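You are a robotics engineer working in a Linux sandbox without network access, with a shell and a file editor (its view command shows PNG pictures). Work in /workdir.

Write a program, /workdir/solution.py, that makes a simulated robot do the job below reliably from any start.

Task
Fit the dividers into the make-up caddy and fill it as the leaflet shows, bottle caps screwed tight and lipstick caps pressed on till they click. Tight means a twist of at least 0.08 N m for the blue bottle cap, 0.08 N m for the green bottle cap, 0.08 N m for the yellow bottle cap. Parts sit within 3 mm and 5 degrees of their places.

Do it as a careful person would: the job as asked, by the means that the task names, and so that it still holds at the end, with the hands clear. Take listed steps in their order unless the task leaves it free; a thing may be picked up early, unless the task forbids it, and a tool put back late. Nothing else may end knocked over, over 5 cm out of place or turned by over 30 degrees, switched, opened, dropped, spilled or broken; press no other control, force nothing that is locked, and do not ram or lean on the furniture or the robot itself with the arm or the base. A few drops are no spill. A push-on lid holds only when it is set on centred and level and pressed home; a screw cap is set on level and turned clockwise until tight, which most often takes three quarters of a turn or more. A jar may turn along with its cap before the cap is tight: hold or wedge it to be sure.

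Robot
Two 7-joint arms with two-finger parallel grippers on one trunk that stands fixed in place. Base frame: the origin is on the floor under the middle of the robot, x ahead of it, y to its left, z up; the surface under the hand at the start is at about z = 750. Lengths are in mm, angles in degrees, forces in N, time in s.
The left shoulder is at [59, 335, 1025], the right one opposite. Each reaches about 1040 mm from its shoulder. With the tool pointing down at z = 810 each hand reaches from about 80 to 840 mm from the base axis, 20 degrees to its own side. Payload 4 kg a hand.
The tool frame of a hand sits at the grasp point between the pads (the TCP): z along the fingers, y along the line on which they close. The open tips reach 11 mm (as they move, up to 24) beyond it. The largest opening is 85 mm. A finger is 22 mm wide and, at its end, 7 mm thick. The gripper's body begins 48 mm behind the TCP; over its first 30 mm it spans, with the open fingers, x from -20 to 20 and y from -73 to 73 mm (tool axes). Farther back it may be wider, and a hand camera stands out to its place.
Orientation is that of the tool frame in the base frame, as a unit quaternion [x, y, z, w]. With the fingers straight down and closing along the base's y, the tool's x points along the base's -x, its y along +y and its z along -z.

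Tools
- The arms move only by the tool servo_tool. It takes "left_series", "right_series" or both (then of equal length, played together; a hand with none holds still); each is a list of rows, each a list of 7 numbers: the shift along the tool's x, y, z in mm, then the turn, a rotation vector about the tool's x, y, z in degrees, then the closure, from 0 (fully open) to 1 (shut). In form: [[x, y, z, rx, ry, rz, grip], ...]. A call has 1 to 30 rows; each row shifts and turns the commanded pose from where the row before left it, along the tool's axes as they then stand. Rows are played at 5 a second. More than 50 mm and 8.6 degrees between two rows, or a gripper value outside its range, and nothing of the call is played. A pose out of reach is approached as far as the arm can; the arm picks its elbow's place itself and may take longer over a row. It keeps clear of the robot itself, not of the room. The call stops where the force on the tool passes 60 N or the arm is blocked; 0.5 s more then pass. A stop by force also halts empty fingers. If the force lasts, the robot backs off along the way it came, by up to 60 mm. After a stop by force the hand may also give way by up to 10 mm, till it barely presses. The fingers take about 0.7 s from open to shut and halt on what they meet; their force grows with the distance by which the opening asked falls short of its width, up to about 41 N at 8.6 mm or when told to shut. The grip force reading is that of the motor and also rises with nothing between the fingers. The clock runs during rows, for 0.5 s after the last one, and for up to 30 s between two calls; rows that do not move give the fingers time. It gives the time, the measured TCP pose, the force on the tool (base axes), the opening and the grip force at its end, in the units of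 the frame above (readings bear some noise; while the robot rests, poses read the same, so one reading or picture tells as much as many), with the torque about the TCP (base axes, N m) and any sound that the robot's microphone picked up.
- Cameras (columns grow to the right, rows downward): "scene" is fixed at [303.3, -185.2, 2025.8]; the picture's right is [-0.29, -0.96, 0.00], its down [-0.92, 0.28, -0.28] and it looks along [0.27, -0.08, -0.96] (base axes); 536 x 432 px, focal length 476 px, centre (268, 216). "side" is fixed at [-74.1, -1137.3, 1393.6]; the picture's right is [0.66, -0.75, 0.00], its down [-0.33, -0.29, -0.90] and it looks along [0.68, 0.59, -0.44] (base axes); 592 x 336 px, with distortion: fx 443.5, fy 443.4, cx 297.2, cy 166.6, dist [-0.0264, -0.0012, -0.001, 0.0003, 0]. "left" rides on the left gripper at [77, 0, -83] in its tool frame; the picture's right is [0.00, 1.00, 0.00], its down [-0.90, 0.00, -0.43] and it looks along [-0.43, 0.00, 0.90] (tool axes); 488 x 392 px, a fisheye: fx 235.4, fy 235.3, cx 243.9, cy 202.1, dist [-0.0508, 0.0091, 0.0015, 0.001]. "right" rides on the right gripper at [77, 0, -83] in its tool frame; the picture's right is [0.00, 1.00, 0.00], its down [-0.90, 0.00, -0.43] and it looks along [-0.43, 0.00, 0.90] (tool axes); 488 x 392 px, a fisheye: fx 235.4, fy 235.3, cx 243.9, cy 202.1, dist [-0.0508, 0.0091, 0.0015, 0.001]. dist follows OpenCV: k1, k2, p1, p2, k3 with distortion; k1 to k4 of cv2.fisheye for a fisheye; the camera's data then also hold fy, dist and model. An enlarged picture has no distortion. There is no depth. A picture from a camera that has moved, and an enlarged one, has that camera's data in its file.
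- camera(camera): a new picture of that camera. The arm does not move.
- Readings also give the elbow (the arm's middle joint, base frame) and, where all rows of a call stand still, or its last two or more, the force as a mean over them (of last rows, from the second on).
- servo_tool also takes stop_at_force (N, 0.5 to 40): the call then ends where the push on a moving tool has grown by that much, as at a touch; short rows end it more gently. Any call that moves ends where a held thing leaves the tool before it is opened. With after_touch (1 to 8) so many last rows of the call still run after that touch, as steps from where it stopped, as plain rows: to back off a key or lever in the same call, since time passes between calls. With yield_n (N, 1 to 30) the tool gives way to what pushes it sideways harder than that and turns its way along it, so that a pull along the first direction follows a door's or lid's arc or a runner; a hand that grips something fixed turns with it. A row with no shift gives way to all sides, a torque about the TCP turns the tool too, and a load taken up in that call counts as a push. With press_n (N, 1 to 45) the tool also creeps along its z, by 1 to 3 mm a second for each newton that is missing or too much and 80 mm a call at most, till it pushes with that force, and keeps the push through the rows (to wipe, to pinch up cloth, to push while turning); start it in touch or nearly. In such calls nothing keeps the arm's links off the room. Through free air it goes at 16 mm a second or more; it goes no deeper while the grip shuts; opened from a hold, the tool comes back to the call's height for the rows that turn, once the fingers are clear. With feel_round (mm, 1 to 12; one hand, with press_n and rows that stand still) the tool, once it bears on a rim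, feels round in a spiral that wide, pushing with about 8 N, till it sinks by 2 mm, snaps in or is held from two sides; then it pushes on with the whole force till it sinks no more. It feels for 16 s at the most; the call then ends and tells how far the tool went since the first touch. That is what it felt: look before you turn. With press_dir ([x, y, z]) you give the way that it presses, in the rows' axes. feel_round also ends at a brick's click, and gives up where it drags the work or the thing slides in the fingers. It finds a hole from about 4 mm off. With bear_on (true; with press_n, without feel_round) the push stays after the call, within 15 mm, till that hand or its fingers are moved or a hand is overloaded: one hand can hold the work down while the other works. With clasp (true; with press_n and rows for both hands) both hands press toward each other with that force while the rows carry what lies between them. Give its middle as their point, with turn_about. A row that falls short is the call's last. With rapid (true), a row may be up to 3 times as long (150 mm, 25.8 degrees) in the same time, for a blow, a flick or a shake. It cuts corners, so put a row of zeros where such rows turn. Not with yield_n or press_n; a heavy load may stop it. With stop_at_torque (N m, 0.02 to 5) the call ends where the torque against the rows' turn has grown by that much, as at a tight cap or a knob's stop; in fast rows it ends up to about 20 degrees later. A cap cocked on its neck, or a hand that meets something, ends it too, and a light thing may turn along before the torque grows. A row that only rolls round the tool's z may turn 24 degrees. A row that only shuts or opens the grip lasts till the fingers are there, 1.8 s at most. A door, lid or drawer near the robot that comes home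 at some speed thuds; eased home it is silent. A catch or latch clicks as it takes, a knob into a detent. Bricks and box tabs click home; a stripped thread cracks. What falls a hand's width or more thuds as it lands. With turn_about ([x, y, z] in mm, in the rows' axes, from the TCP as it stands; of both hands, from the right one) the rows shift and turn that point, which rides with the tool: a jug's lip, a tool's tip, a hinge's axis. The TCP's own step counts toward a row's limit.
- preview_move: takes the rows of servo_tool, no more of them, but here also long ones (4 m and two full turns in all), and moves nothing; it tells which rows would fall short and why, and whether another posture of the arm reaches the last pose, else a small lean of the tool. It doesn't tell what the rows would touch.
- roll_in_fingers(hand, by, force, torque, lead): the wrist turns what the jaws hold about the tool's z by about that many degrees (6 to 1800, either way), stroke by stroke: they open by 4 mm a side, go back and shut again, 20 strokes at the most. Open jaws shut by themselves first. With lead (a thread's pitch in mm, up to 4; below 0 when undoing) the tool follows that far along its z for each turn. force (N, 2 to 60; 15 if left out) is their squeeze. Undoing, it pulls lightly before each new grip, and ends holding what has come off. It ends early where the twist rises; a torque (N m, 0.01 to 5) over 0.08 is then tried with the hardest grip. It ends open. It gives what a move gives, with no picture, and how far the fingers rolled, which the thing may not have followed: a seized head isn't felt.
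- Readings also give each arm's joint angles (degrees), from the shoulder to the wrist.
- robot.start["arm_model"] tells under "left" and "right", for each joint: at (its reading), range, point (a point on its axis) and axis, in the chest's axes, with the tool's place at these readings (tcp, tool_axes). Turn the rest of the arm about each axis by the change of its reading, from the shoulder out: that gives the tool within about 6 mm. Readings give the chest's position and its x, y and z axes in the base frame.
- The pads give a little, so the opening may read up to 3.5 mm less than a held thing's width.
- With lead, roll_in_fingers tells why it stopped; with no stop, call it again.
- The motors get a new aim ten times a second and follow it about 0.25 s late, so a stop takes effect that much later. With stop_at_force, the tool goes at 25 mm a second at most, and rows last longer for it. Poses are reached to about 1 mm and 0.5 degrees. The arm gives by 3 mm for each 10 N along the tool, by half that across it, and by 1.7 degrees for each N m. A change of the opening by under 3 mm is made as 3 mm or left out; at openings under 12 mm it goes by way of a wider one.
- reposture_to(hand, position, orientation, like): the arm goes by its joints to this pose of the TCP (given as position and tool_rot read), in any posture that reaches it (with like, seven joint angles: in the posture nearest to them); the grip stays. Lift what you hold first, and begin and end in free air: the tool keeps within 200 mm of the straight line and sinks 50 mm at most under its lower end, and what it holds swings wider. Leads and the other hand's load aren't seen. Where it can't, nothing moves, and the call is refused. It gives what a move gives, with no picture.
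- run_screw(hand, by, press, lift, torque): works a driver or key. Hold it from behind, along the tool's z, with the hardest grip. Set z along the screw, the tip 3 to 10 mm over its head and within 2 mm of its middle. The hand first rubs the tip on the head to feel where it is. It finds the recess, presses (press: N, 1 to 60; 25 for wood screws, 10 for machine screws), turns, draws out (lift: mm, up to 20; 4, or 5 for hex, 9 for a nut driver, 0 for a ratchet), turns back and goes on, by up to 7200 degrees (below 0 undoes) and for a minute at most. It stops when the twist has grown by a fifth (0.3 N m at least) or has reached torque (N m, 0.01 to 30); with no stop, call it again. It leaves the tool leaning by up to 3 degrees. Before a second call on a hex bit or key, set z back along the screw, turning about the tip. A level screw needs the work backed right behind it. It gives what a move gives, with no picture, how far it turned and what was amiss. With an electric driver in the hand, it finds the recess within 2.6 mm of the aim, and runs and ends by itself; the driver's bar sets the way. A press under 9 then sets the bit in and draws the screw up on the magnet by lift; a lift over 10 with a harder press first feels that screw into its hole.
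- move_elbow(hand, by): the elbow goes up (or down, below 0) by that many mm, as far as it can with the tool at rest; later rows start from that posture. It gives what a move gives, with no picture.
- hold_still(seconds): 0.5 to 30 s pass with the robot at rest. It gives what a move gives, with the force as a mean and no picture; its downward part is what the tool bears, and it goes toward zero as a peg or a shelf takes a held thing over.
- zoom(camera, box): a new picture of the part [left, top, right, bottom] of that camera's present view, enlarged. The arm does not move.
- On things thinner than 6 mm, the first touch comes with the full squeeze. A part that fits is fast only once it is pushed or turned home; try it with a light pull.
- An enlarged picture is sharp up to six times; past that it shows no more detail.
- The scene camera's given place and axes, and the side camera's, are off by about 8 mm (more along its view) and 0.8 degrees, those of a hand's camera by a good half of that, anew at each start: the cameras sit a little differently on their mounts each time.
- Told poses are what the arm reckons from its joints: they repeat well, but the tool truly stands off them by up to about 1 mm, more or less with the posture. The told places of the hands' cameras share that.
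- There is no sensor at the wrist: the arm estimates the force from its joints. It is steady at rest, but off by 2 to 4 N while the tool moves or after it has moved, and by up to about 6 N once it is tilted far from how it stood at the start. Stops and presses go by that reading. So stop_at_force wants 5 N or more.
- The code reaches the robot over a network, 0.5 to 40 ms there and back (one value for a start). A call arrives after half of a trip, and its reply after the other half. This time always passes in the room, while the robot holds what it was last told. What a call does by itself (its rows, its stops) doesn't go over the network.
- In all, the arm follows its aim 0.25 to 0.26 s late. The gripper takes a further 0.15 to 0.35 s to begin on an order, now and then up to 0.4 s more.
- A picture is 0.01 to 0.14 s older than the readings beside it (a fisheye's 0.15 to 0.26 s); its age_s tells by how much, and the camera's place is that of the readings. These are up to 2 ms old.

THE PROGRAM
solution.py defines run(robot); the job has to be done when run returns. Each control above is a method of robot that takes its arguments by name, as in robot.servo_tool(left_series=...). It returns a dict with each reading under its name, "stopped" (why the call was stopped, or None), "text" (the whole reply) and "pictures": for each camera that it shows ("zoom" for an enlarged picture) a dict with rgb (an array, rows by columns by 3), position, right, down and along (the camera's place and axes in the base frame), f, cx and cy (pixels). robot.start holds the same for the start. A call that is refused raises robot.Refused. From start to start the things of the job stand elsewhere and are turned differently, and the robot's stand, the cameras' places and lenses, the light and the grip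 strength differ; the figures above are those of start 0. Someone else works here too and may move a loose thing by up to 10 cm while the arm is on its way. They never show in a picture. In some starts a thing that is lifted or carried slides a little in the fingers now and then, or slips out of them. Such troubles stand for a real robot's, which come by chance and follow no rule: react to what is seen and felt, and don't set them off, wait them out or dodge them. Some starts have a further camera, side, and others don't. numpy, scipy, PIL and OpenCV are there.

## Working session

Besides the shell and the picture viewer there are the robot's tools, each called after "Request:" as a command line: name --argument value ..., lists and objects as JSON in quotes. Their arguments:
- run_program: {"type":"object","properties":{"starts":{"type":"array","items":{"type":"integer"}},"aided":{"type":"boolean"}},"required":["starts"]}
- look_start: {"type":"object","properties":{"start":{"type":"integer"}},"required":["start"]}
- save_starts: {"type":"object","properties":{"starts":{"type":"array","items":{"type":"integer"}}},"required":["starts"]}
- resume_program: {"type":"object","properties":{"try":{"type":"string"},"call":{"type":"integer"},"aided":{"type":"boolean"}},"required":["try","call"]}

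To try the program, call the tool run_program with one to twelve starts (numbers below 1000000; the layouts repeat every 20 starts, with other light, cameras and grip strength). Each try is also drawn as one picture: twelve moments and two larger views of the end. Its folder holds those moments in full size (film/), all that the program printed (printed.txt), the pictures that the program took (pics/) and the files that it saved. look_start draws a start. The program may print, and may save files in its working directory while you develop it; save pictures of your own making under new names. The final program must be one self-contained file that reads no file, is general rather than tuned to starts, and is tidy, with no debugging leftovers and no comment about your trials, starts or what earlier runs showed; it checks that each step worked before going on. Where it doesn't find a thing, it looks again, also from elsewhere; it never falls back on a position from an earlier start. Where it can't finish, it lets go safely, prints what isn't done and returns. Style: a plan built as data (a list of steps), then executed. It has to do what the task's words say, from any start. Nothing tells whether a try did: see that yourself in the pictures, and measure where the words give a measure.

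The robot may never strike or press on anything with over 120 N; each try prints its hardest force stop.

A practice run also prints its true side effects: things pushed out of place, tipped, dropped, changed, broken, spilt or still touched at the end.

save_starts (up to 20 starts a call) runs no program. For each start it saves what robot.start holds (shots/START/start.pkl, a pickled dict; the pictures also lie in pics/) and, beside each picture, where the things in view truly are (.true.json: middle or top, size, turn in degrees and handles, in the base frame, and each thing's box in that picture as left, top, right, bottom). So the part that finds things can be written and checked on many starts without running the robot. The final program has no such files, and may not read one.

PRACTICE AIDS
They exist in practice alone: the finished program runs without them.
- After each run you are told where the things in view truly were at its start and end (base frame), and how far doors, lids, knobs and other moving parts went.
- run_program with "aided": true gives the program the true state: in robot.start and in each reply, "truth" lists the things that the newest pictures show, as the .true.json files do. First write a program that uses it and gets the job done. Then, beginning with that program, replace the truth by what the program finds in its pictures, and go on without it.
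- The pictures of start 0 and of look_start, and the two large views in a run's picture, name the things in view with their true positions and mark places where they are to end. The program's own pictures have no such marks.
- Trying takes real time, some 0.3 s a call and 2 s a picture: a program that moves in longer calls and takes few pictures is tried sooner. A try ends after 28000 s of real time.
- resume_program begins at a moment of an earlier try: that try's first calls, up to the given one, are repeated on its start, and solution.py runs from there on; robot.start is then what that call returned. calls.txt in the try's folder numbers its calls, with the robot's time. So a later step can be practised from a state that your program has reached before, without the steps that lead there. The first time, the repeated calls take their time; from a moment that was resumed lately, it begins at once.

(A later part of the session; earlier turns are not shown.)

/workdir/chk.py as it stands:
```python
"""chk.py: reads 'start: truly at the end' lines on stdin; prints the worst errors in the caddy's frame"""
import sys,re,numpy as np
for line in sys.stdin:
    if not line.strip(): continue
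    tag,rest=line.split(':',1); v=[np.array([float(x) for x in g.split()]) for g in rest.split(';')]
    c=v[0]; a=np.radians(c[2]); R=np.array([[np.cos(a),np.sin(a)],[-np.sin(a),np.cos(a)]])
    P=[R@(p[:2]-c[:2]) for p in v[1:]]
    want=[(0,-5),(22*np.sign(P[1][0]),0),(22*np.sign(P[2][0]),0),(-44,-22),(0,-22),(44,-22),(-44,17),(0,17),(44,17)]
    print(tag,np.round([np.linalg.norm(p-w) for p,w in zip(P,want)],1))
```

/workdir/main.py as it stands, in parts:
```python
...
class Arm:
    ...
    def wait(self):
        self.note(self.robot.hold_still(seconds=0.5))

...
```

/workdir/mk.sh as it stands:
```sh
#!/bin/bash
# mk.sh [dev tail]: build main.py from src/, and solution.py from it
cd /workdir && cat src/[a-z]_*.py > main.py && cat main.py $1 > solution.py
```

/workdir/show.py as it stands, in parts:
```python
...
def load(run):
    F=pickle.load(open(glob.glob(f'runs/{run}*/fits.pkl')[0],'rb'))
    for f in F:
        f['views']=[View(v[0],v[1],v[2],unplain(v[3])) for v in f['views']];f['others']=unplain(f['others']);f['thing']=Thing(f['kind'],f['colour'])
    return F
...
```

Request:
run_program --starts '[419,404,407,410,411,412,414,417]'

```text
start 419: the program ran to its end; ended at 1541 s after 1021 calls; force stops 0; side effects: none; picture: runs/050_start419/film.png
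truly, at the start (base frame, mm): cream make-up caddy middle [727.0, -47.0, 775.0], turned 22.0 degrees; long pink divider middle [762.0, 249.0, 780.0], turned -91.0 degrees; short pink divider middle [761.0, 201.0, 780.0], turned -91.0 degrees; short pink divider middle [760.0, 153.0, 780.0], turned -91.0 degrees; red lipstick middle [639.0, 305.0, 791.0], turned -66.0 degrees; orange lipstick middle [685.0, 153.0, 791.0], turned 165.0 degrees; purple lipstick middle [615.0, 243.0, 791.0], turned -7.0 degrees; blue lotion bottle middle [872.0, -367.0, 786.0], turned -104.0 degrees; green lotion bottle middle [760.0, -282.0, 792.0], turned 61.0 degrees; yellow lotion bottle middle [537.0, -349.0, 792.0], turned -29.0 degrees; red lipstick cap middle [665.0, -325.0, 773.0], turned -58.0 degrees; orange lipstick cap middle [587.0, -380.0, 773.0], turned -157.0 degrees; purple lipstick cap middle [537.0, -79.0, 773.0], turned 132.0 degrees; blue bottle cap middle [697.0, -182.0, 766.0], turned -26.0 degrees; green bottle cap middle [767.0, -223.0, 766.0], turned -48.0 degrees; yellow bottle cap middle [595.0, 62.0, 766.0], turned -156.0 degrees
truly, at the end (base frame, mm): cream make-up caddy middle [368.0, 0.0, 769.0], turned 89.0 degrees; long pink divider middle [373.0, 0.0, 776.0], turned -1.0 degrees; short pink divider middle [368.0, -22.0, 776.0], turned 89.0 degrees; short pink divider middle [368.0, 22.0, 776.0], turned 89.0 degrees; red lipstick middle [390.0, -45.0, 793.0], turned -20.0 degrees; orange lipstick middle [391.0, 0.0, 793.0], turned 172.0 degrees; purple lipstick middle [392.0, 43.0, 793.0], turned -113.0 degrees; blue lotion bottle middle [350.0, -43.0, 794.0], turned 89.0 degrees; green lotion bottle middle [351.0, 1.0, 794.0], turned 179.0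 degrees; yellow lotion bottle middle [352.0, 45.0, 794.0], turned 89.0 degrees; red lipstick cap middle [390.0, -45.0, 818.0], turned -159.0 degrees; orange lipstick cap middle [391.0, 0.0, 818.0], turned -134.0 degrees; purple lipstick cap middle [392.0, 43.0, 818.0], turned 51.0 degrees; blue bottle cap middle [350.0, -43.0, 830.0], turned 103.0 degrees; green bottle cap middle [351.0, 1.0, 830.0], turned 90.0 degrees; yellow bottle cap middle [352.0, 45.0, 830.0], turned -72.0 degrees
long divider: the pink long divider has slipped from the fingers
purple lipstick: the purple lipstick has slipped from the fingers
red lipstick cap: the red lipstick cap has slipped from the fingers
red lipstick cap: the red lipstick cap has slipped from the fingers
orange lipstick cap: the orange lipstick cap is not where it was
The caddy is filled.

start 404: the program ran to its end; ended at 1274 s after 872 calls; force stops 0; side effects: none; picture: runs/050_start404/film.png
truly, at the start (base frame, mm): cream make-up caddy middle [644.0, -97.0, 775.0], turned 12.0 degrees; long pink divider middle [714.0, 240.0, 780.0], turned -90.0 degrees; short pink divider middle [714.0, 192.0, 780.0], turned -90.0 degrees; short pink divider middle [714.0, 144.0, 780.0], turned -90.0 degrees; red lipstick middle [504.0, 45.0, 791.0], turned 77.0 degrees; orange lipstick middle [508.0, 170.0, 791.0], turned 18.0 degrees; purple lipstick middle [525.0, -43.0, 791.0], turned 24.0 degrees; blue lotion bottle middle [620.0, -220.0, 792.0], turned 73.0 degrees; green lotion bottle middle [780.0, -273.0, 792.0], turned -5.0 degrees; yellow lotion bottle middle [680.0, 66.0, 792.0], turned -109.0 degrees; red lipstick cap middle [732.0, -311.0, 773.0], turned -84.0 degrees; orange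 lipstick cap middle [826.0, -344.0, 767.0], turned -86.0 degrees; purple lipstick cap middle [645.0, -340.0, 773.0], turned 147.0 degrees; blue bottle cap middle [737.0, 31.0, 766.0], turned -169.0 degrees; green bottle cap middle [787.0, 158.0, 766.0], turned 11.0 degrees; yellow bottle cap middle [531.0, -283.0, 766.0], turned -31.0 degrees
truly, at the end (base frame, mm): cream make-up caddy middle [367.0, -1.0, 769.0], turned 90.0 degrees; long pink divider middle [372.0, -1.0, 776.0], turned 180.0 degrees; short pink divider middle [367.0, 21.0, 776.0], turned 90.0 degrees; short pink divider middle [367.0, -23.0, 776.0], turned 90.0 degrees; red lipstick middle [388.0, -46.0, 793.0], turned 92.0 degrees; orange lipstick middle [390.0, -1.0, 793.0], turned 43.0 degrees; purple lipstick middle [387.0, 43.0, 793.0], turned 40.0 degrees; blue lotion bottle middle [349.0, -45.0, 794.0], turned 179.0 degrees; green lotion bottle middle [351.0, -2.0, 794.0], turned 89.0 degrees; yellow lotion bottle middle [350.0, 44.0, 794.0], turned 90.0 degrees; red lipstick cap middle [388.0, -46.0, 818.0], turned -115.0 degrees; orange lipstick cap middle [390.0, -1.0, 818.0], turned 99.0 degrees; purple lipstick cap middle [387.0, 43.0, 818.0], turned 127.0 degrees; blue bottle cap middle [349.0, -45.0, 830.0], turned -87.0 degrees; green bottle cap middle [351.0, -2.0, 830.0], turned 116.0 degrees; yellow bottle cap middle [350.0, 44.0, 830.0], turned 75.0 degrees
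The caddy is filled.

start 407: the program ran to its end; ended at 1492 s after 1021 calls; force stops 0; side effects: none; picture: runs/050_start407/film.png
truly, at the start (base frame, mm): cream make-up caddy middle [613.0, 119.0, 775.0], turned -80.0 degrees; long pink divider middle [758.0, 319.0, 780.0], turned -90.0 degrees; short pink divider middle [758.0, 271.0, 780.0], turned -90.0 degrees; short pink divider middle [758.0, 223.0, 780.0], turned -90.0 degrees; red lipstick middle [833.0, 84.0, 791.0], turned -136.0 degrees; orange lipstick middle [590.0, -41.0, 791.0], turned 157.0 degrees; purple lipstick middle [651.0, 246.0, 791.0], turned -100.0 degrees; blue lotion bottle middle [870.0, -310.0, 789.0], turned 53.0 degrees; green lotion bottle middle [557.0, -164.0, 792.0], turned -73.0 degrees; yellow lotion bottle middle [723.0, -240.0, 792.0], turned 49.0 degrees; red lipstick cap middle [635.0, -209.0, 773.0], turned 104.0 degrees; orange lipstick cap middle [700.0, -100.0, 773.0], turned -134.0 degrees; purple lipstick cap middle [567.0, -228.0, 773.0], turned -133.0 degrees; blue bottle cap middle [751.0, 100.0, 766.0], turned -57.0 degrees; green bottle cap middle [646.0, -103.0, 766.0], turned 99.0 degrees; yellow bottle cap middle [835.0, -201.0, 766.0], turned -63.0 degrees
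truly, at the end (base frame, mm): cream make-up caddy middle [367.0, 1.0, 769.0], turned -90.0 degrees; long pink divider middle [362.0, 1.0, 776.0], turned 180.0 degrees; short pink divider middle [367.0, -21.0, 776.0], turned -90.0 degrees; short pink divider middle [367.0, 23.0, 776.0], turned -90.0 degrees; red lipstick middle [344.0, 47.0, 793.0], turned -24.0 degrees; orange lipstick middle [346.0, 2.0, 793.0], turned -82.0 degrees; purple lipstick middle [345.0, -44.0, 793.0], turned 10.0 degrees; blue lotion bottle middle [385.0, 45.0, 794.0], turned -90.0 degrees; green lotion bottle middle [386.0, 2.0, 794.0], turned 89.0 degrees; yellow lotion bottle middle [384.0, -43.0, 794.0], turned 179.0 degrees; red lipstick cap middle [344.0, 47.0, 818.0], turned 143.0 degrees; orange lipstick cap middle [346.0, 2.0, 818.0], turned 43.0 degrees; purple lipstick cap middle [345.0, -44.0, 818.0], turned -141.0 degrees; blue bottle cap middle [385.0, 45.0, 830.0], turned 23.0 degrees; green bottle cap middle [386.0, 2.0, 830.0], turned -124.0 degrees; yellow bottle cap middle [384.0, -43.0, 830.0], turned -101.0 degrees
blue bottle: the blue bottle has slipped from the fingers
blue bottle: the blue bottle has slipped from the fingers
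all parts: out of place: red lipstick
The caddy is filled.

start 410: the program ran to its end; ended at 1260 s after 868 calls; force stops 0; side effects: none; picture: runs/050_start410/film.png
truly, at the start (base frame, mm): cream make-up caddy middle [509.0, 46.0, 775.0], turned 176.0 degrees; long pink divider middle [669.0, 363.0, 780.0], turned -90.0 degrees; short pink divider middle [669.0, 315.0, 780.0], turned -90.0 degrees; short pink divider middle [669.0, 267.0, 780.0], turned -90.0 degrees; red lipstick middle [704.0, 54.0, 791.0], turned -20.0 degrees; orange lipstick middle [722.0, 209.0, 791.0], turned -50.0 degrees; purple lipstick middle [513.0, 139.0, 791.0], turned -176.0 degrees; blue lotion bottle middle [654.0, -90.0, 792.0], turned 107.0 degrees; green lotion bottle middle [561.0, -254.0, 792.0], turned 32.0 degrees; yellow lotion bottle middle [540.0, -101.0, 792.0], turned 126.0 degrees; red lipstick cap middle [548.0, -294.0, 767.0], turned 10.0 degrees; orange lipstick cap middle [635.0, -1.0, 773.0], turned 51.0 degrees; purple lipstick cap middle [694.0, -276.0, 773.0], turned 90.0 degrees; blue bottle cap middle [744.0, -108.0, 766.0], turned 167.0 degrees; green bottle cap middle [669.0, 124.0, 766.0], turned -113.0 degrees; yellow bottle cap middle [759.0, -220.0, 764.0], turned -79.0 degrees
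truly, at the end (base frame, mm): cream make-up caddy middle [370.0, 6.0, 769.0], turned -91.0 degrees; long pink divider middle [364.0, 6.0, 776.0], turned 179.0 degrees; short pink divider middle [370.0, 28.0, 776.0], turned -91.0 degrees; short pink divider middle [370.0, -16.0, 776.0], turned -91.0 degrees; red lipstick middle [349.0, 50.0, 793.0], turned -5.0 degrees; orange lipstick middle [348.0, 6.0, 793.0], turned 60.0 degrees; purple lipstick middle [348.0, -37.0, 793.0], turned 151.0 degrees; blue lotion bottle middle [387.0, 50.0, 794.0], turned 178.0 degrees; green lotion bottle middle [387.0, 4.0, 794.0], turned 179.0 degrees; yellow lotion bottle middle [386.0, -39.0, 794.0], turned -92.0 degrees; red lipstick cap middle [349.0, 50.0, 818.0], turned 5.0 degrees; orange lipstick cap middle [348.0, 6.0, 818.0], turned 51.0 degrees; purple lipstick cap middle [348.0, -37.0, 818.0], turned 87.0 degrees; blue bottle cap middle [387.0, 50.0, 830.0], turned 74.0 degrees; green bottle cap middle [387.0, 4.0, 830.0], turned 72.0 degrees; yellow bottle cap middle [386.0, -39.0, 830.0], turned 59.0 degrees
The caddy is filled.

start 411: the program ran to its end; ended at 1335 s after 852 calls; force stops 0; side effects: caddy blue cap on the floor; picture: runs/050_start411/film.png
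truly, at the start (base frame, mm): cream make-up caddy middle [528.0, -87.0, 775.0], turned 178.0 degrees; long pink divider middle [670.0, 271.0, 780.0], turned -88.0 degrees; short pink divider middle [672.0, 223.0, 780.0], turned -88.0 degrees; short pink divider middle [674.0, 175.0, 780.0], turned -88.0 degrees; red lipstick middle [495.0, 49.0, 791.0], turned 93.0 degrees; orange lipstick middle [674.0, 364.0, 761.0], turned -178.0 degrees; purple lipstick middle [518.0, 225.0, 791.0], turned -16.0 degrees; blue lotion bottle middle [529.0, -329.0, 792.0], turned -47.0 degrees; green lotion bottle middle [751.0, -236.0, 792.0], turned -28.0 degrees; yellow lotion bottle middle [739.0, 115.0, 792.0], turned -167.0 degrees; red lipstick cap middle [665.0, -118.0, 773.0], turned 133.0 degrees; orange lipstick cap middle [617.0, -225.0, 773.0], turned -5.0 degrees; purple lipstick cap middle [816.0, -337.0, 767.0], turned 141.0 degrees; blue bottle cap middle [751.0, -149.0, 766.0], turned 170.0 degrees; green bottle cap middle [487.0, 281.0, 766.0], turned -6.0 degrees; yellow bottle cap middle [552.0, 123.0, 766.0], turned 168.0 degrees
truly, at the end (base frame, mm): cream make-up caddy middle [365.0, 2.0, 769.0], turned -90.0 degrees; long pink divider middle [360.0, 2.0, 776.0], turned 180.0 degrees; short pink divider middle [365.0, -20.0, 776.0], turned -90.0 degrees; short pink divider middle [366.0, 23.0, 776.0], turned -90.0 degrees; red lipstick middle [495.0, 49.0, 791.0], turned 93.0 degrees; orange lipstick middle [674.0, 364.0, 761.0], turned -178.0 degrees; purple lipstick middle [518.0, 225.0, 791.0], turned -16.0 degrees; blue lotion bottle middle [383.0, 46.0, 794.0], turned 90.0 degrees; green lotion bottle middle [382.0, 1.0, 794.0], turned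 90.0 degrees; yellow lotion bottle middle [382.0, -42.0, 794.0], turned 89.0 degrees; red lipstick cap middle [665.0, -118.0, 773.0], turned 133.0 degrees; orange lipstick cap middle [617.0, -225.0, 773.0], turned -5.0 degrees; purple lipstick cap middle [816.0, -337.0, 767.0], turned 141.0 degrees; blue bottle cap middle [219.0, -434.0, 13.0], turned -99.0 degrees; green bottle cap middle [487.0, 281.0, 766.0], turned -6.0 degrees; yellow bottle cap middle [552.0, 123.0, 766.0], turned 168.0 degrees
blue bottle cap: the blue bottle cap has slipped from the fingers
blue bottle cap: the blue bottle cap is not where it was
blue bottle cap: the blue bottle cap is not where it was
blue bottle cap: the blue bottle cap is not where it was
blue bottle cap: the blue bottle cap is not where it was
blue bottle cap: the blue bottle cap is not to be seen
blue bottle cap: the blue bottle cap is not where it was
blue bottle cap: the blue bottle cap is not where it was
blue bottle cap: the blue bottle cap is not to be seen
blue bottle cap: the blue bottle cap is not where it was
Not done: blue bottle cap, green bottle cap, yellow bottle cap, red lipstick, orange lipstick, purple lipstick, red lipstick cap, orange lipstick cap, purple lipstick cap, all parts

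start 412: the program ran to its end; ended at 1251 s after 849 calls; force stops 0; side effects: none; picture: runs/050_start412/film.png
truly, at the start (base frame, mm): cream make-up caddy middle [546.0, 19.0, 775.0], turned -165.0 degrees; long pink divider middle [719.0, 310.0, 780.0], turned -88.0 degrees; short pink divider middle [720.0, 262.0, 780.0], turned -88.0 degrees; short pink divider middle [722.0, 214.0, 780.0], turned -88.0 degrees; red lipstick middle [730.0, -3.0, 791.0], turned 167.0 degrees; orange lipstick middle [549.0, 334.0, 791.0], turned 117.0 degrees; purple lipstick middle [546.0, 217.0, 791.0], turned -91.0 degrees; blue lotion bottle middle [698.0, -250.0, 792.0], turned -171.0 degrees; green lotion bottle middle [870.0, -256.0, 786.0], turned 32.0 degrees; yellow lotion bottle middle [606.0, -212.0, 792.0], turned -93.0 degrees; red lipstick cap middle [627.0, -83.0, 773.0], turned 143.0 degrees; orange lipstick cap middle [704.0, 89.0, 773.0], turned -169.0 degrees; purple lipstick cap middle [614.0, -306.0, 773.0], turned -94.0 degrees; blue bottle cap middle [566.0, 122.0, 766.0], turned 45.0 degrees; green bottle cap middle [681.0, -156.0, 766.0], turned 40.0 degrees; yellow bottle cap middle [549.0, 265.0, 766.0], turned 10.0 degrees
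truly, at the end (base frame, mm): cream make-up caddy middle [371.0, 1.0, 769.0], turned -98.0 degrees; long pink divider middle [365.0, 2.0, 776.0], turned 172.0 degrees; short pink divider middle [367.0, -20.0, 776.0], turned -98.0 degrees; short pink divider middle [374.0, 23.0, 776.0], turned -98.0 degrees; red lipstick middle [356.0, 48.0, 793.0], turned -75.0 degrees; orange lipstick middle [348.0, 4.0, 793.0], turned -154.0 degrees; purple lipstick middle [342.0, -39.0, 793.0], turned 28.0 degrees; blue lotion bottle middle [395.0, 42.0, 794.0], turned -7.0 degrees; green lotion bottle middle [389.0, -1.0, 794.0], turned -98.0 degrees; yellow lotion bottle middle [382.0, -46.0, 794.0], turned 81.0 degrees; red lipstick cap middle [356.0, 48.0, 818.0], turned 166.0 degrees; orange lipstick cap middle [348.0, 4.0, 818.0], turned 67.0 degrees; purple lipstick cap middle [342.0, -39.0, 818.0], turned -125.0 degrees; blue bottle cap middle [395.0, 42.0, 830.0], turned 81.0 degrees; green bottle cap middle [389.0, -1.0, 830.0], turned -113.0 degrees; yellow bottle cap middle [382.0, -46.0, 830.0], turned 14.0 degrees
first short divider: the pink short divider has slipped from the fingers
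The caddy is filled.

start 414: the program ran to its end; ended at 1645 s after 1088 calls; force stops 0; side effects: none; picture: runs/050_start414/film.png
truly, at the start (base frame, mm): cream make-up caddy middle [639.0, 119.0, 775.0], turned 93.0 degrees; long pink divider middle [689.0, 333.0, 780.0], turned -86.0 degrees; short pink divider middle [693.0, 285.0, 780.0], turned -86.0 degrees; short pink divider middle [696.0, 237.0, 780.0], turned -86.0 degrees; red lipstick middle [756.0, 367.0, 791.0], turned -49.0 degrees; orange lipstick middle [692.0, -91.0, 791.0], turned 109.0 degrees; purple lipstick middle [607.0, 8.0, 791.0], turned 76.0 degrees; blue lotion bottle middle [621.0, -208.0, 792.0], turned -64.0 degrees; green lotion bottle middle [704.0, -246.0, 792.0], turned -168.0 degrees; yellow lotion bottle middle [552.0, -249.0, 792.0], turned -123.0 degrees; red lipstick cap middle [747.0, -147.0, 773.0], turned -162.0 degrees; orange lipstick cap middle [547.0, 109.0, 773.0], turned -6.0 degrees; purple lipstick cap middle [571.0, -113.0, 773.0], turned 142.0 degrees; blue bottle cap middle [713.0, -39.0, 766.0], turned -155.0 degrees; green bottle cap middle [775.0, 210.0, 766.0], turned 45.0 degrees; yellow bottle cap middle [771.0, -77.0, 766.0], turned 154.0 degrees
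truly, at the end (base frame, mm): cream make-up caddy middle [367.0, 1.0, 769.0], turned 89.0 degrees; long pink divider middle [372.0, 1.0, 776.0], turned 179.0 degrees; short pink divider middle [367.0, -22.0, 776.0], turned 89.0 degrees; short pink divider middle [367.0, 22.0, 776.0], turned 89.0 degrees; red lipstick middle [390.0, -45.0, 793.0], turned -121.0 degrees; orange lipstick middle [390.0, 1.0, 793.0], turned 124.0 degrees; purple lipstick middle [389.0, 46.0, 793.0], turned 93.0 degrees; blue lotion bottle middle [349.0, -42.0, 794.0], turned 89.0 degrees; green lotion bottle middle [349.0, 1.0, 794.0], turned 0.0 degrees; yellow lotion bottle middle [350.0, 46.0, 794.0], turned -1.0 degrees; red lipstick cap middle [390.0, -45.0, 818.0], turned -88.0 degrees; orange lipstick cap middle [390.0, 1.0, 818.0], turned 95.0 degrees; purple lipstick cap middle [389.0, 46.0, 818.0], turned -124.0 degrees; blue bottle cap middle [349.0, -42.0, 830.0], turned 11.0 degrees; green bottle cap middle [349.0, 1.0, 830.0], turned -94.0 degrees; yellow bottle cap middle [350.0, 46.0, 830.0], turned -54.0 degrees
red lipstick: the red lipstick has slipped from the fingers
red lipstick: the red lipstick has slipped from the fingers
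purple lipstick cap: the purple lipstick cap is not where it was
The caddy is filled.

start 417: the program ran to its end; ended at 1207 s after 837 calls; force stops 0; side effects: none; picture: runs/050_start417/film.png
truly, at the start (base frame, mm): cream make-up caddy middle [508.0, -91.0, 775.0], turned 43.0 degrees; long pink divider middle [722.0, 241.0, 780.0], turned -91.0 degrees; short pink divider middle [722.0, 193.0, 780.0], turned -91.0 degrees; short pink divider middle [721.0, 145.0, 780.0], turned -91.0 degrees; red lipstick middle [806.0, 283.0, 791.0], turned 112.0 degrees; orange lipstick middle [518.0, 170.0, 791.0], turned -170.0 degrees; purple lipstick middle [580.0, 73.0, 791.0], turned 69.0 degrees; blue lotion bottle middle [699.0, -287.0, 792.0], turned -64.0 degrees; green lotion bottle middle [630.0, -367.0, 792.0], turned 152.0 degrees; yellow lotion bottle middle [636.0, -127.0, 792.0], turned 172.0 degrees; red lipstick cap middle [707.0, -49.0, 773.0], turned 74.0 degrees; orange lipstick cap middle [728.0, -392.0, 773.0], turned 68.0 degrees; purple lipstick cap middle [544.0, -336.0, 773.0], turned 171.0 degrees; blue bottle cap middle [655.0, 185.0, 766.0], turned -21.0 degrees; green bottle cap middle [792.0, 65.0, 766.0], turned -63.0 degrees; yellow bottle cap middle [641.0, -213.0, 766.0], turned -121.0 degrees
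truly, at the end (base frame, mm): cream make-up caddy middle [369.0, -3.0, 769.0], turned 80.0 degrees; long pink divider middle [375.0, -5.0, 776.0], turned 170.0 degrees; short pink divider middle [373.0, 18.0, 776.0], turned 80.0 degrees; short pink divider middle [366.0, -26.0, 776.0], turned 80.0 degrees; red lipstick middle [384.0, -52.0, 793.0], turned -2.0 degrees; orange lipstick middle [391.0, -6.0, 793.0], turned -158.0 degrees; purple lipstick middle [399.0, 37.0, 793.0], turned 43.0 degrees; blue lotion bottle middle [345.0, -44.0, 794.0], turned 81.0 degrees; green lotion bottle middle [352.0, -1.0, 794.0], turned -99.0 degrees; yellow lotion bottle middle [360.0, 43.0, 794.0], turned -100.0 degrees; red lipstick cap middle [384.0, -52.0, 818.0], turned 90.0 degrees; orange lipstick cap middle [391.0, -6.0, 818.0], turned 132.0 degrees; purple lipstick cap middle [399.0, 37.0, 818.0], turned -161.0 degrees; blue bottle cap middle [345.0, -44.0, 830.0], turned -15.0 degrees; green bottle cap middle [352.0, -1.0, 830.0], turned 41.0 degrees; yellow bottle cap middle [360.0, 43.0, 830.0], turned 33.0 degrees
The caddy is filled.
```

```bash
cd /workdir; python3 chk.py <<'E'
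419:368 0 89;373 0;368 -22;368 22;390 -45;391 0;392 43;350 -43;351 1;352 45
404:367 -1 90;372 -1;367 21;367 -23;388 -46;390 -1;387 43;349 -45;351 -2;350 44
407:367 1 -90;362 1;367 -21;367 23;344 47;346 2;345 -44;385 45;386 2;384 -43
410:370 6 -91;364 6;370 28;370 -16;349 50;348 6;348 -37;387 50;387 4;386 -39
412:371 1 -98;365 2;367 -20;374 23;356 48;348 4;342 -39;395 42;389 -1;382 -46
414:367 1 89;372 1;367 -22;367 22;390 -45;390 1;389 46;349 -42;349 1;350 46
417:369 -3 80;375 -5;373 18;366 -26;384 -52;391 -6;399 37;345 -44;352 -1;360 43
E
ls runs/050_start411/pics/*.png | sed 's/.*\///; s/.png//' | sort -n | awk -F_ '$1+0>300 && $1+0<470' | tr '\n' ' '; cat drop.py | head -30; cat slides.py | head -30
```

```text
419 [0.1 0.4 0.4 1.  1.1 1.4 0.7 0.7 0.7]
404 [0.  0.  0.  1.4 1.  2.  1.  1.4 1. ]
407 [0.  0.  0.  2.2 1.4 1.  1.  2.2 0. ]
410 [1.  0.4 0.4 0.4 0.4 1.  0.8 1.7 0.7]
412 [1.1 1.2 0.2 0.8 1.2 1.2 1.1 1.2 1.1]
414 [0.1 1.1 1.1 2.4 1.1 1.6 0.7 1.  1. ]
417 [1.6 0.7 1.6 2.1 0.9 0.8 0.7 1.  0.3]
302_zoom 313_right 316_right 320_right 323_right 326_right 331_left 335_left 338_left 341_left 345_right 348_right 351_right 355_right 359_left 362_left 365_left 370_right 373_right 376_zoom 379_zoom 382_zoom 385_zoom 391_zoom 397_right 400_right 403_right 407_right 410_right 414_left 417_left 420_left 423_left 427_right 431_right 434_right 437_right 441_left 444_left 449_right 452_right 455_right 458_zoom 461_zoom 464_zoom 469_right 
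# ==== practice: let each part go once, shortly after it is lifted
RNG = np.random.default_rng(globals().get('SEED', 0))
DROPPED = set()
_follow = Arm.follow
def follow(s, poses, within=2.5):
    t = s.held
    if t is not None and id(t) not in DROPPED and len(poses) > 9 and any(k in str(t) for k in DROPS):
        DROPPED.add(id(t))
        k = int(RNG.integers(1, min(len(poses) - 3, 11)))
        poses = poses[:k + 4]
        steps = [inverse(a) @ b for a, b in zip([s.pose] + poses, poses)]
        rows = [[*st[:3, 3].tolist(), *rotation_vector(st).tolist(), s.closure if i < k - 1 else 1 - (s.width + 3) / s.SPAN] for i, st in enumerate(steps)]
        s.note(s.robot.servo_tool(**{s.name + '_series': rows}))
        log('DROP', t, 'row', k)
        s.play([s.pose])
        s.keep_hold()
    return _follow(s, poses, within)
Arm.follow = follow
"""first in-hand fits: which moved or scored low"""
import sys,pickle,glob,numpy as np
from main import *
np.set_printoptions(precision=1,suppress=True)
for d in sorted(sum((glob.glob(f'runs/{a}*/fits.pkl') for a in sys.argv[1:]),[])):
    F=pickle.load(open(d,'rb'));n=0;sc={}
    for i,f in enumerate(F):
        if f['guess'][2][0]==0.7 and f['truth']:
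            t=Thing(f['kind'],f['colour']);p=f['guess'][0];n+=1
            e=np.array(f['truth']['centre'])-carry(p,{'closed bottle': (0, 0, 36.5), 'closed lipstick': (0, 0, 35.5)}.get(t.kind, t.middle));dt=f['truth']['tilt']-angle_between(p[:3,2],UP)
            sc.setdefault(f['kind'],[]).append(f['score'])
            if np.linalg.norm(e)>2.2 or abs(dt)>2.2: print(d[5:16],i,t,'score %.2f'%f['score'],'true-exp',e,'dtilt %.1f'%dt)
    print(d[5:16],n,{k:round(min(v),2) for k,v in sc.items()})
```

View /workdir/runs/050_start411/film.png

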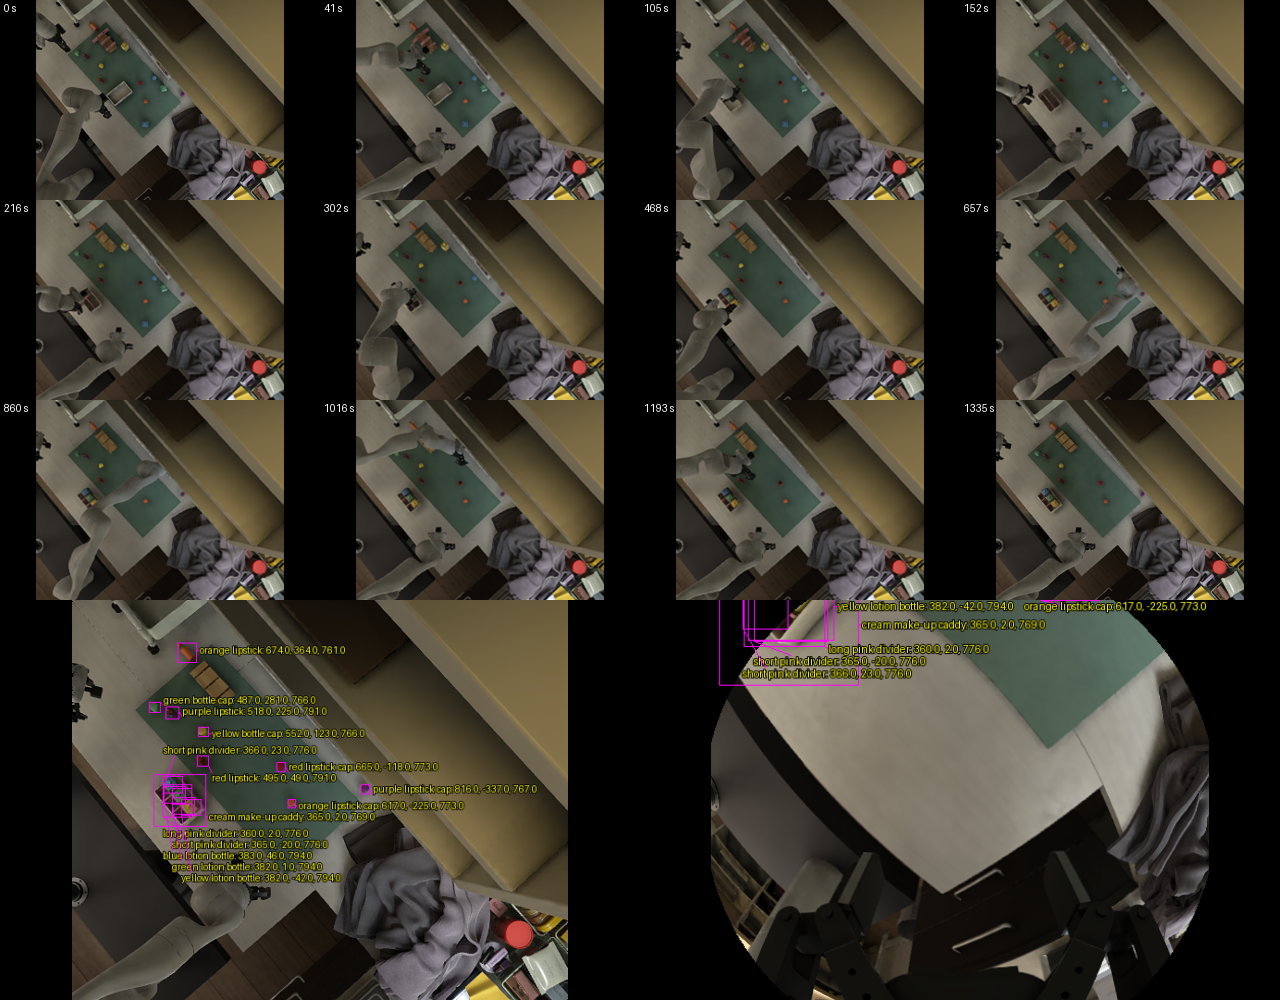

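```bash
cd /workdir; cp solution.py good_050.py; awk '$2>430 && $2<545' runs/050_start411/calls.txt | tr '\n' ';' | sed 's/servo_tool/S/g; s/hold_still/H/g; s/ s / /g'; echo; ls runs/050_start411/pics/*.png | sed 's/.*\///; s/.png//' | sort -n | awk -F_ '$1+0>270 && $1+0<320' | tr '\n' ' '; cat > solution.py <<'E'
def run(robot):
    print("\n".join(l for l in robot.start.get("text").split("\n") if not l.startswith(("left", "chest"))))
    robot.camera(camera="scene")
    robot.hold_still(seconds=0.5)
    robot.camera(camera="scene")
    robot.hold_still(seconds=1)
    robot.camera(camera="scene")
E
```

```text
288 431.0 S;289 432.0 H;290 432.0 camera;291 435.8 S;292 439.5 S;293 440.8 S;294 441.8 H;295 441.8 camera;296 443.7 S;297 444.7 H;298 444.8 camera;299 449.5 S;300 450.5 H;301 450.5 camera;302 452.2 S;303 453.3 H;304 453.3 camera;305 455.6 S;306 458.1 S;307 459.1 H;308 459.1 camera;309 460.8 S;310 461.9 H;311 461.9 camera;312 465.4 S;313 466.4 H;314 466.4 camera;315 468.2 S;316 469.2 H;317 469.2 camera;318 471.3 S;319 473.4 S;320 474.4 H;321 474.5 camera;322 476.3 S;323 477.4 H;324 477.4 camera;325 491.5 S;326 492.5 H;327 492.5 camera;328 496.8 S;329 499.9 S;330 500.9 H;331 500.9 camera;332 503.5 S;333 504.5 H;334 504.5 camera;335 508.2 S;336 509.2 H;337 509.2 zoom;338 511.4 S;339 512.4 H;340 512.4 zoom;341 515.0 S;342 516.0 H;343 516.1 zoom;344 520.0 S;345 521.0 H;346 521.0 zoom;347 525.5 S;348 532.0 S;349 532.7 S;350 533.8 H;351 533.8 zoom;352 534.8 H;353 535.9 S;354 541.0 S;355 542.3 S;356 543.3 H;357 543.3 camera;
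273_zoom 277_zoom 281_zoom 289_zoom 297_zoom 302_zoom 313_right 316_right 
```

```bash
cd /workdir; awk '$2>375 && $2<431' runs/050_start411/calls.txt | tr '\n' ';' | sed 's/servo_tool/S/g; s/hold_still/H/g; s/ s / /g'
```

```text
250 375.5 S;251 377.2 S;252 378.8 S;253 384.3 S;254 385.3 H;255 385.3 zoom;256 386.3 S;257 387.8 S;258 389.5 S;259 390.6 S;260 392.9 S;261 394.4 S;262 395.4 H;263 395.4 zoom;264 396.6 S;265 399.1 S;266 400.1 H;267 400.1 zoom;268 401.1 S;269 402.8 S;270 404.6 S;271 406.1 S;272 408.4 S;273 409.5 H;274 410.4 S;275 412.8 S;276 414.3 S;277 415.3 H;278 415.4 camera;279 417.0 S;280 418.0 H;281 418.0 camera;282 420.1 S;283 421.1 H;284 421.1 camera;285 428.2 S;286 429.2 H;287 429.3 camera;
```

Request:
resume_program --try "050_start411" --call 272

```text
start 411: the program ran to its end; ended at 411 s after 5 calls; force stops 0; side effects: caddy blue cap on the floor; picture: runs/051_start411/film.png
truly, at the start (base frame, mm): cream make-up caddy middle [528.0, -87.0, 775.0], turned 178.0 degrees; long pink divider middle [670.0, 271.0, 780.0], turned -88.0 degrees; short pink divider middle [672.0, 223.0, 780.0], turned -88.0 degrees; short pink divider middle [674.0, 175.0, 780.0], turned -88.0 degrees; red lipstick middle [495.0, 49.0, 791.0], turned 93.0 degrees; orange lipstick middle [674.0, 364.0, 761.0], turned -178.0 degrees; purple lipstick middle [518.0, 225.0, 791.0], turned -16.0 degrees; blue lotion bottle middle [529.0, -329.0, 792.0], turned -47.0 degrees; green lotion bottle middle [751.0, -236.0, 792.0], turned -28.0 degrees; yellow lotion bottle middle [739.0, 115.0, 792.0], turned -167.0 degrees; red lipstick cap middle [665.0, -118.0, 773.0], turned 133.0 degrees; orange lipstick cap middle [617.0, -225.0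, 773.0], turned -5.0 degrees; purple lipstick cap middle [816.0, -337.0, 767.0], turned 141.0 degrees; blue bottle cap middle [751.0, -149.0, 766.0], turned 170.0 degrees; green bottle cap middle [487.0, 281.0, 766.0], turned -6.0 degrees; yellow bottle cap middle [552.0, 123.0, 766.0], turned 168.0 degrees
truly, at the end (base frame, mm): cream make-up caddy middle [365.0, 2.0, 769.0], turned -90.0 degrees; long pink divider middle [360.0, 2.0, 776.0], turned 180.0 degrees; short pink divider middle [365.0, -20.0, 776.0], turned -90.0 degrees; short pink divider middle [366.0, 23.0, 776.0], turned -90.0 degrees; red lipstick middle [495.0, 49.0, 791.0], turned 93.0 degrees; orange lipstick middle [674.0, 364.0, 761.0], turned -178.0 degrees; purple lipstick middle [518.0, 225.0, 791.0], turned -16.0 degrees; blue lotion bottle middle [383.0, 46.0, 794.0], turned 90.0 degrees; green lotion bottle middle [382.0, 1.0, 794.0], turned 90.0 degrees; yellow lotion bottle middle [382.0, -42.0, 794.0], turned 89.0 degrees; red lipstick cap middle [665.0, -118.0, 773.0], turned 133.0 degrees; orange lipstick cap middle [617.0, -225.0, 773.0], turned -5.0 degrees; purple lipstick cap middle [816.0, -337.0, 767.0], turned 141.0 degrees; blue bottle cap middle [219.0, -434.0, 13.0], turned -99.0 degrees; green bottle cap middle [487.0, 281.0, 766.0], turned -6.0 degrees; yellow bottle cap middle [552.0, 123.0, 766.0], turned 168.0 degrees
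time: 408.4
right_position: [373.6, -145.2, 890.9]
right_tool_rot: [0.953, -0.302, -0.002, 0.001]
right_ft_force: [1.7, -1.0, 0.3]
right_moment: [0.15, 0.04, -0.09]
right_grip_width: 15.2
right_grasp_force: 0.0
right_joint angles: [33.1, 19.6, 3.7, 115.1, -1.9, 45.6, -63.5]
right_elbow: [181.1, -257.0, 1421.0]
right joints allow a turn about the tool's z of: [180.0, -320.0]
heard: thud
stopped in row 10 (right hand): the held thing left the tool; the commanded pose is now the measured one
```

```bash
cd /workdir; cp good_050.py solution.py; f=$(grep -l "slipped" runs/046*/log.txt | head -1); grep -n -B3 -A3 "slipped" $f | cut -c1-220 | head -24; grep -n "found" $f | head -3 | cut -c1-200; grep -c slipped runs/*/log.txt | awk -F: '{s+=$2} END{print s}'; grep -h "on the floor" runs/*/printed.txt | head
```

```text
77
```

```bash
cd /workdir; grep -c slipped runs/*/log.txt | grep -v ':0' | sed 's/runs.//; s/.log.txt//; s/_start/_/' | tr '\n' ' '; f=$(grep -l "slipped" runs/03[15]*/log.txt | tail -1); echo; echo $f; grep -n -B3 -A2 "slipped" $f | cut -c1-220 | head -14; grep -n "found" $f | head -3 | cut -c1-200; cat tail.py | sed -n 1,200p | grep -n "found" | cut -c1-250
```

```text
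023_0:2 024_2:1 024_4:2 026_5:3 026_6:4 027_5:2 028_2:2 029_7:4 030_12:2 030_19:2 031_18:1 032_20:2 032_23:11 032_26:14 033_20:11 035_46:3 042_207:3 042_213:3 042_215:4 042_219:1 
runs/035_start46/log.txt
59-[64]    l 6 {'stop_at_force': 10} t 124.2 [712.3 381.3 804.9] F [-0.4 -1.   1.2] Mz 0.18 w 15.6 0.1 j7 7.9 E [ 423.  357. 1236.]  
60-[65]    l 1  t 125.3 [712.3 381.4 805. ] F [-0.6 -0.9  1.3] Mz 0.16 w 3.9 27.0 j7 7.9 E [ 423.  357. 1236.]  
61-[66]    l 5  t 127.0 [712.5 381.6 829.9] F [ 0.8  1.9 -0.7] Mz 0.07 w 0.0 24.9 j7 7.8 E [ 417.  356. 1247.]  stopped in row 5 (left hand): the held thing left the tool; the commanded pose is now the measured one
62:[66] FAULT the pink long divider has slipped from the fingers
63-[68]    l 5  t 129.5 [712.3 381.5 874.3] F [-0.3  0.4 -1.4] Mz 0.26 w 0.0 25.1 j7 7.6 E [ 407.  356. 1261.]  
64-[68] find_again pink long divider cpu 26
--
126-[125]    l 6 {'stop_at_force': 10} t 209.0 [722.9 285.4 805.1] F [-2.1  0.5 -0.2] Mz 0.1 w 16.1 0.1 j7 -5.5 E [ 431.  328. 1224.]  
127-[126]    l 1  t 210.3 [722.9 285.5 805.1] F [-1.9  0.8 -0.2] Mz 0.12 w 3.9 26.6 j7 -5.5 E [ 431.  328. 1224.]  
128-[127]    l 5  t 211.9 [723.5 284.9 830. ] F [0.3 0.1 1.9] Mz 0.01 w 0.0 25.0 j7 -5.4 E [ 426.  327. 1233.]  stopped in row 5 (left hand): the held thing left the tool; the commanded pose is now the measured one
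129:[127] FAULT the pink short divider has slipped from the fingers
130-[129]    l 5  t 214.5 [723.4 284.8 875. ] F [-0.1  0.2 -0.1] Mz 0.11 w 0.0 25.0 j7 -5.0 E [ 418.  327. 1247.]  
131-[129] find_again pink short divider cpu 30
--
69:[78] found 0 pink long divider score 0.96 at [713.6 381.9 779. ] tilt 0.21 true ([714.0, 381.0, 780.0], 0)
136:[139] found 1 pink short divider score 0.93 at [717.2 285.1 778.9] tilt 0.44 true ([717.0, 285.0, 780.0], 0)
333:[297] found 2 green bottle score 0.56 at [ 363.4 -152.3  784.6] tilt 0.36 true ([362.0, -153.0, 786.0], 0)
50:        log('found', len(FINDS), thing, 'score', m.score, 'at', c, 'tilt', m.pose is not None and angle_between(m.pose[:3, 2], UP), 'true', x and (x['centre'], x['tilt']))
```

```bash
cd /workdir; cat > t26.py <<'E'
import re,glob,numpy as np
for f in sorted(glob.glob('runs/*/log.txt')):
    L=open(f).read().split('\n')
    for i,l in enumerate(L):
        m=re.search(r'FAULT the (.*) has slipped',l)
        if not m: continue
        forced=any('DROP' in x for x in L[i-4:i])
        mv=[x for x in L[max(0,i-40):i] if re.search(r' t [\d.]+ \[',x)]
        pos=lambda x: np.array(re.search(r' t [\d.]+ \[([^\]]*)\]',x).group(1).split(),float)
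        p=pos(mv[-1]);row=re.search(r'row (\d+)',mv[-1])
        to=None
        for x in L[i:i+150]:
            g=re.search(r'found \d+ '+m.group(1)+r' score.*true \(\[([^\]]*)\], (\d+)',x)
            if g: to=np.array(g.group(1).split(','),float);break
        if 'divider' in l or 'caddy' in l: continue
        print(f[5:8],'F' if forced else ' ',m.group(1).split(' ',1)[1][:12].ljust(12),p.round().astype(int),'' if to is None else f"-> {(to-p)[:2].round().astype(int)} {np.linalg.norm((to-p)[:2]):.0f} tilt {g.group(2)}")
E
python3 t26.py
```

```text
023   lipstick     [768 -58 895] 
023   lipstick cap [ 556 -158  891] 
024   lipstick     [577 154 920] 
024   bottle cap   [435 -93 882] 
028   bottle       [ 665 -140  848] -> [ 1 -1] 2 tilt 0
028   lipstick cap [ 674 -293  887] -> [ 34 -41] 53 tilt 88
029   bottle cap   [ 648 -191  883] -> [49 -4] 49 tilt 0
029   lipstick cap [ 466 -169  890] -> [-110  -44] 119 tilt 88
030   bottle cap   [485  72 882] -> [ 83 -42] 93 tilt 90
030   lipstick     [412 169 920] -> [-20  79] 81 tilt 90
030   bottle       [ 365 -170  914] -> [ 33 -38] 50 tilt 90
030   lipstick     [685 153 914] -> [-2 -1] 2 tilt 0
031   bottle cap   [ 582 -263  890] -> [ 26 -27] 38 tilt 0
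032 F bottle       [ 654 -235  926] -> [ 129 -113] 172 tilt 90
032 F bottle       [551  23 925] -> [155  21] 156 tilt 90
032 F bottle       [554  82 900] -> [ 70 -86] 111 tilt 90
032 F bottle       [ 405 -105  925] -> [-50 -22] 55 tilt 90
032 F bottle cap   [ 558 -184  892] -> [-2 -1] 2 tilt 0
032 F bottle cap   [549  69 891] -> [20 11] 23 tilt 0
032 F bottle cap   [380 -76 892] -> [52 27] 59 tilt 0
032 F lipstick     [354  66 929] -> [67 84] 107 tilt 90
032 F lipstick     [703 155 930] -> [106  19] 108 tilt 80
032 F lipstick     [460 115 930] -> [51 -5] 51 tilt 90
032 F lipstick cap [322  33 900] -> [106 -44] 115 tilt 88
032 F bottle       [ 446 -132  927] -> [ 34 -10] 35 tilt 0
032 F bottle       [ 566 -130  916] -> [53 17] 56 tilt 90
032   bottle       [365 169 841] -> [ 4 -2] 4 tilt 0
032 F bottle       [397 -72 926] -> [ 21 -28] 35 tilt 90
032 F bottle cap   [ 703 -103  890] -> [0 1] 1 tilt 0
032 F bottle cap   [742 124 892] -> [59 32] 67 tilt 160
032 F bottle cap   [361 -14 891] -> [ 73 -21] 76 tilt 0
032 F lipstick     [437  44 930] -> [138 109] 175 tilt 90
032 F lipstick     [461 201 928] -> [33 51] 61 tilt 0
032 F lipstick     [473 153 929] -> [65 54] 84 tilt 0
032 F lipstick cap [323 -40 900] -> [96 18] 97 tilt 0
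032 F lipstick cap [ 529 -113  901] -> [ 42 -34] 54 tilt 0
032 F lipstick cap [495 102 901] -> [26  8] 27 tilt 0
033 F bottle       [ 432 -166  926] -> [  2 -88] 88 tilt 90
033 F bottle       [634 -75 926] -> [ 60 -12] 61 tilt 0
033 F bottle cap   [ 695 -151  891] -> [12 -5] 13 tilt 0
033 F bottle cap   [540 149 891] -> [47 41] 62 tilt 0
033 F bottle cap   [ 680 -202  892] -> [72 -8] 73 tilt 0
033 F lipstick     [413  91 929] -> [109  84] 137 tilt 78
033 F lipstick     [516  72 929] -> [105  40] 113 tilt 0
033 F lipstick     [773 -54 903] -> [7 4] 8 tilt 0
033 F lipstick cap [ 628 -315  901] -> [ 66 -57] 88 tilt 0
033 F lipstick cap [ 500 -114  901] -> [ 78 -83] 114 tilt 88
033 F lipstick cap [ 447 -169  901] -> [ 28 -91] 95 tilt 88
035   bottle       [ 360 -135  925] -> [  2 -18] 18 tilt 0
042 F lipstick     [623 120 903] -> [ 68 -46] 83 tilt 90
042 F lipstick cap [430 -60 903] -> [ -9 -12] 15 tilt 89
042 F lipstick cap [ 496 -179  905] -> [ 85 -21] 87 tilt 88
042 F bottle       [ 551 -450  892] -> [  6 -10] 12 tilt 90
042 F bottle cap   [ 540 -159  893] -> [ 77 -50] 92 tilt 0
042 F bottle       [ 451 -122  926] -> [102 -49] 113 tilt 0
```

```bash
cd /workdir; md5sum solution.py main.py; grep -n camera runs/049_start419/calls.txt | awk '$2>560 && $2<900' | cut -d: -f2 | tr '\n' ';'
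```

```text
3355c2d905422e2bd2771e70c5c51fef  solution.py
3355c2d905422e2bd2771e70c5c51fef  main.py
368 608.0 s camera;371 610.7 s camera;374 614.2 s camera;490 835.1 s camera;493 838.6 s camera;496 841.4 s camera;
```

Request:
resume_program --try "049_start419" --call 490

```text
start 419: the program crashed; ended at 835 s after 0 calls; force stops 0; side effects: none; picture: runs/052_start419/film.png
truly, at the start (base frame, mm): cream make-up caddy middle [727.0, -47.0, 775.0], turned 22.0 degrees; long pink divider middle [762.0, 249.0, 780.0], turned -91.0 degrees; short pink divider middle [761.0, 201.0, 780.0], turned -91.0 degrees; short pink divider middle [760.0, 153.0, 780.0], turned -91.0 degrees; red lipstick middle [639.0, 305.0, 791.0], turned -66.0 degrees; orange lipstick middle [685.0, 153.0, 791.0], turned 165.0 degrees; purple lipstick middle [615.0, 243.0, 791.0], turned -7.0 degrees; blue lotion bottle middle [872.0, -367.0, 786.0], turned -104.0 degrees; green lotion bottle middle [760.0, -282.0, 792.0], turned 61.0 degrees; yellow lotion bottle middle [537.0, -349.0, 792.0], turned -29.0 degrees; red lipstick cap middle [665.0, -325.0, 773.0], turned -58.0 degrees; orange lipstick cap middle [587.0, -380.0, 773.0], turned -157.0 degrees; purple lipstick cap middle [537.0, -79.0, 773.0], turned 132.0 degrees; blue bottle cap middle [697.0, -182.0, 766.0], turned -26.0 degrees; green bottle cap middle [767.0, -223.0, 766.0], turned -48.0 degrees; yellow bottle cap middle [595.0, 62.0, 766.0], turned -156.0 degrees
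truly, at the end (base frame, mm): 
Traceback (most recent call last):
  File "solution.py", line 1718, in run
    job, faults, stuck = Job(robot), {step.part: [] for step in PLAN}, False
                         ~~~^^^^^^^
  File "solution.py", line 1558, in __init__
    super().__init__(robot)
    ~~~~~~~~~~~~~~~~^^^^^^^
  File "solution.py", line 1133, in __init__
    self.arms = [Arm(robot, "left"), Arm(robot, "right")]
                 ~~~^^^^^^^^^^^^^^^
  File "solution.py", line 742, in __init__
    self.lens = start["pictures"][name]
                ~~~~~~~~~~~~~~~~~^^^^^^
KeyError: 'left'
```

```bash
cd /workdir; python3 - <<'E'
import pickle
s=pickle.load(open('shots/0/start.pkl','rb'))
am={n:{'point':[list(map(float,p)) for p in s['arm_model'][n]['point']]} for n in('left','right')}
open('x3.py','w').write(f'''

_run = run
def run(robot):
    start = dict(robot.hold_still(seconds=0.5))
    start["arm_model"] = {am!r}
    start["pictures"] = {{n: robot.camera(camera=n)["pictures"][n] for n in ("left", "right")}}
    robot.start = start
    _run(robot)
''')
E
./mk.sh x3.py; tail -8 solution.py | cut -c1-150
```

```text
_run = run
def run(robot):
    start = dict(robot.hold_still(seconds=0.5))
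    start["arm_model"] = {'left': {'point': [[60.0, 330.0, -128.4], [59.0, 335.3, 0.0], [158.8, 360.6, 183.6], [256.6, 374.7, 369.4], [422.9, 251.0, 3
    start["pictures"] = {n: robot.camera(camera=n)["pictures"][n] for n in ("left", "right")}
    robot.start = start
    _run(robot)
```

Request:
resume_program --try "049_start419" --call 490

```text
start 419: the program ran to its end; ended at 1596 s after 415 calls; force stops 0; side effects: none; picture: runs/053_start419/film.png
truly, at the start (base frame, mm): cream make-up caddy middle [727.0, -47.0, 775.0], turned 22.0 degrees; long pink divider middle [762.0, 249.0, 780.0], turned -91.0 degrees; short pink divider middle [761.0, 201.0, 780.0], turned -91.0 degrees; short pink divider middle [760.0, 153.0, 780.0], turned -91.0 degrees; red lipstick middle [639.0, 305.0, 791.0], turned -66.0 degrees; orange lipstick middle [685.0, 153.0, 791.0], turned 165.0 degrees; purple lipstick middle [615.0, 243.0, 791.0], turned -7.0 degrees; blue lotion bottle middle [872.0, -367.0, 786.0], turned -104.0 degrees; green lotion bottle middle [760.0, -282.0, 792.0], turned 61.0 degrees; yellow lotion bottle middle [537.0, -349.0, 792.0], turned -29.0 degrees; red lipstick cap middle [665.0, -325.0, 773.0], turned -58.0 degrees; orange lipstick cap middle [587.0, -380.0, 773.0], turned -157.0 degrees; purple lipstick cap middle [537.0, -79.0, 773.0], turned 132.0 degrees; blue bottle cap middle [697.0, -182.0, 766.0], turned -26.0 degrees; green bottle cap middle [767.0, -223.0, 766.0], turned -48.0 degrees; yellow bottle cap middle [595.0, 62.0, 766.0], turned -156.0 degrees
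truly, at the end (base frame, mm): 
caddy: the caddy is not to be seen
caddy: the caddy is not to be seen
caddy: the caddy is not to be seen
caddy: the caddy is not to be seen
caddy: the caddy is not to be seen
caddy: the caddy is not to be seen
caddy: the caddy is not to be seen
caddy: the caddy is not to be seen
caddy: the caddy is not to be seen
caddy: the caddy is not to be seen
Not done: caddy, long divider, first short divider, second short divider, blue bottle, green bottle, yellow bottle, blue bottle cap, green bottle cap, yellow bottle cap, red lipstick, orange lipstick, purple lipstick, red lipstick cap, orange lipstick cap, purple lipstick cap, all parts
```

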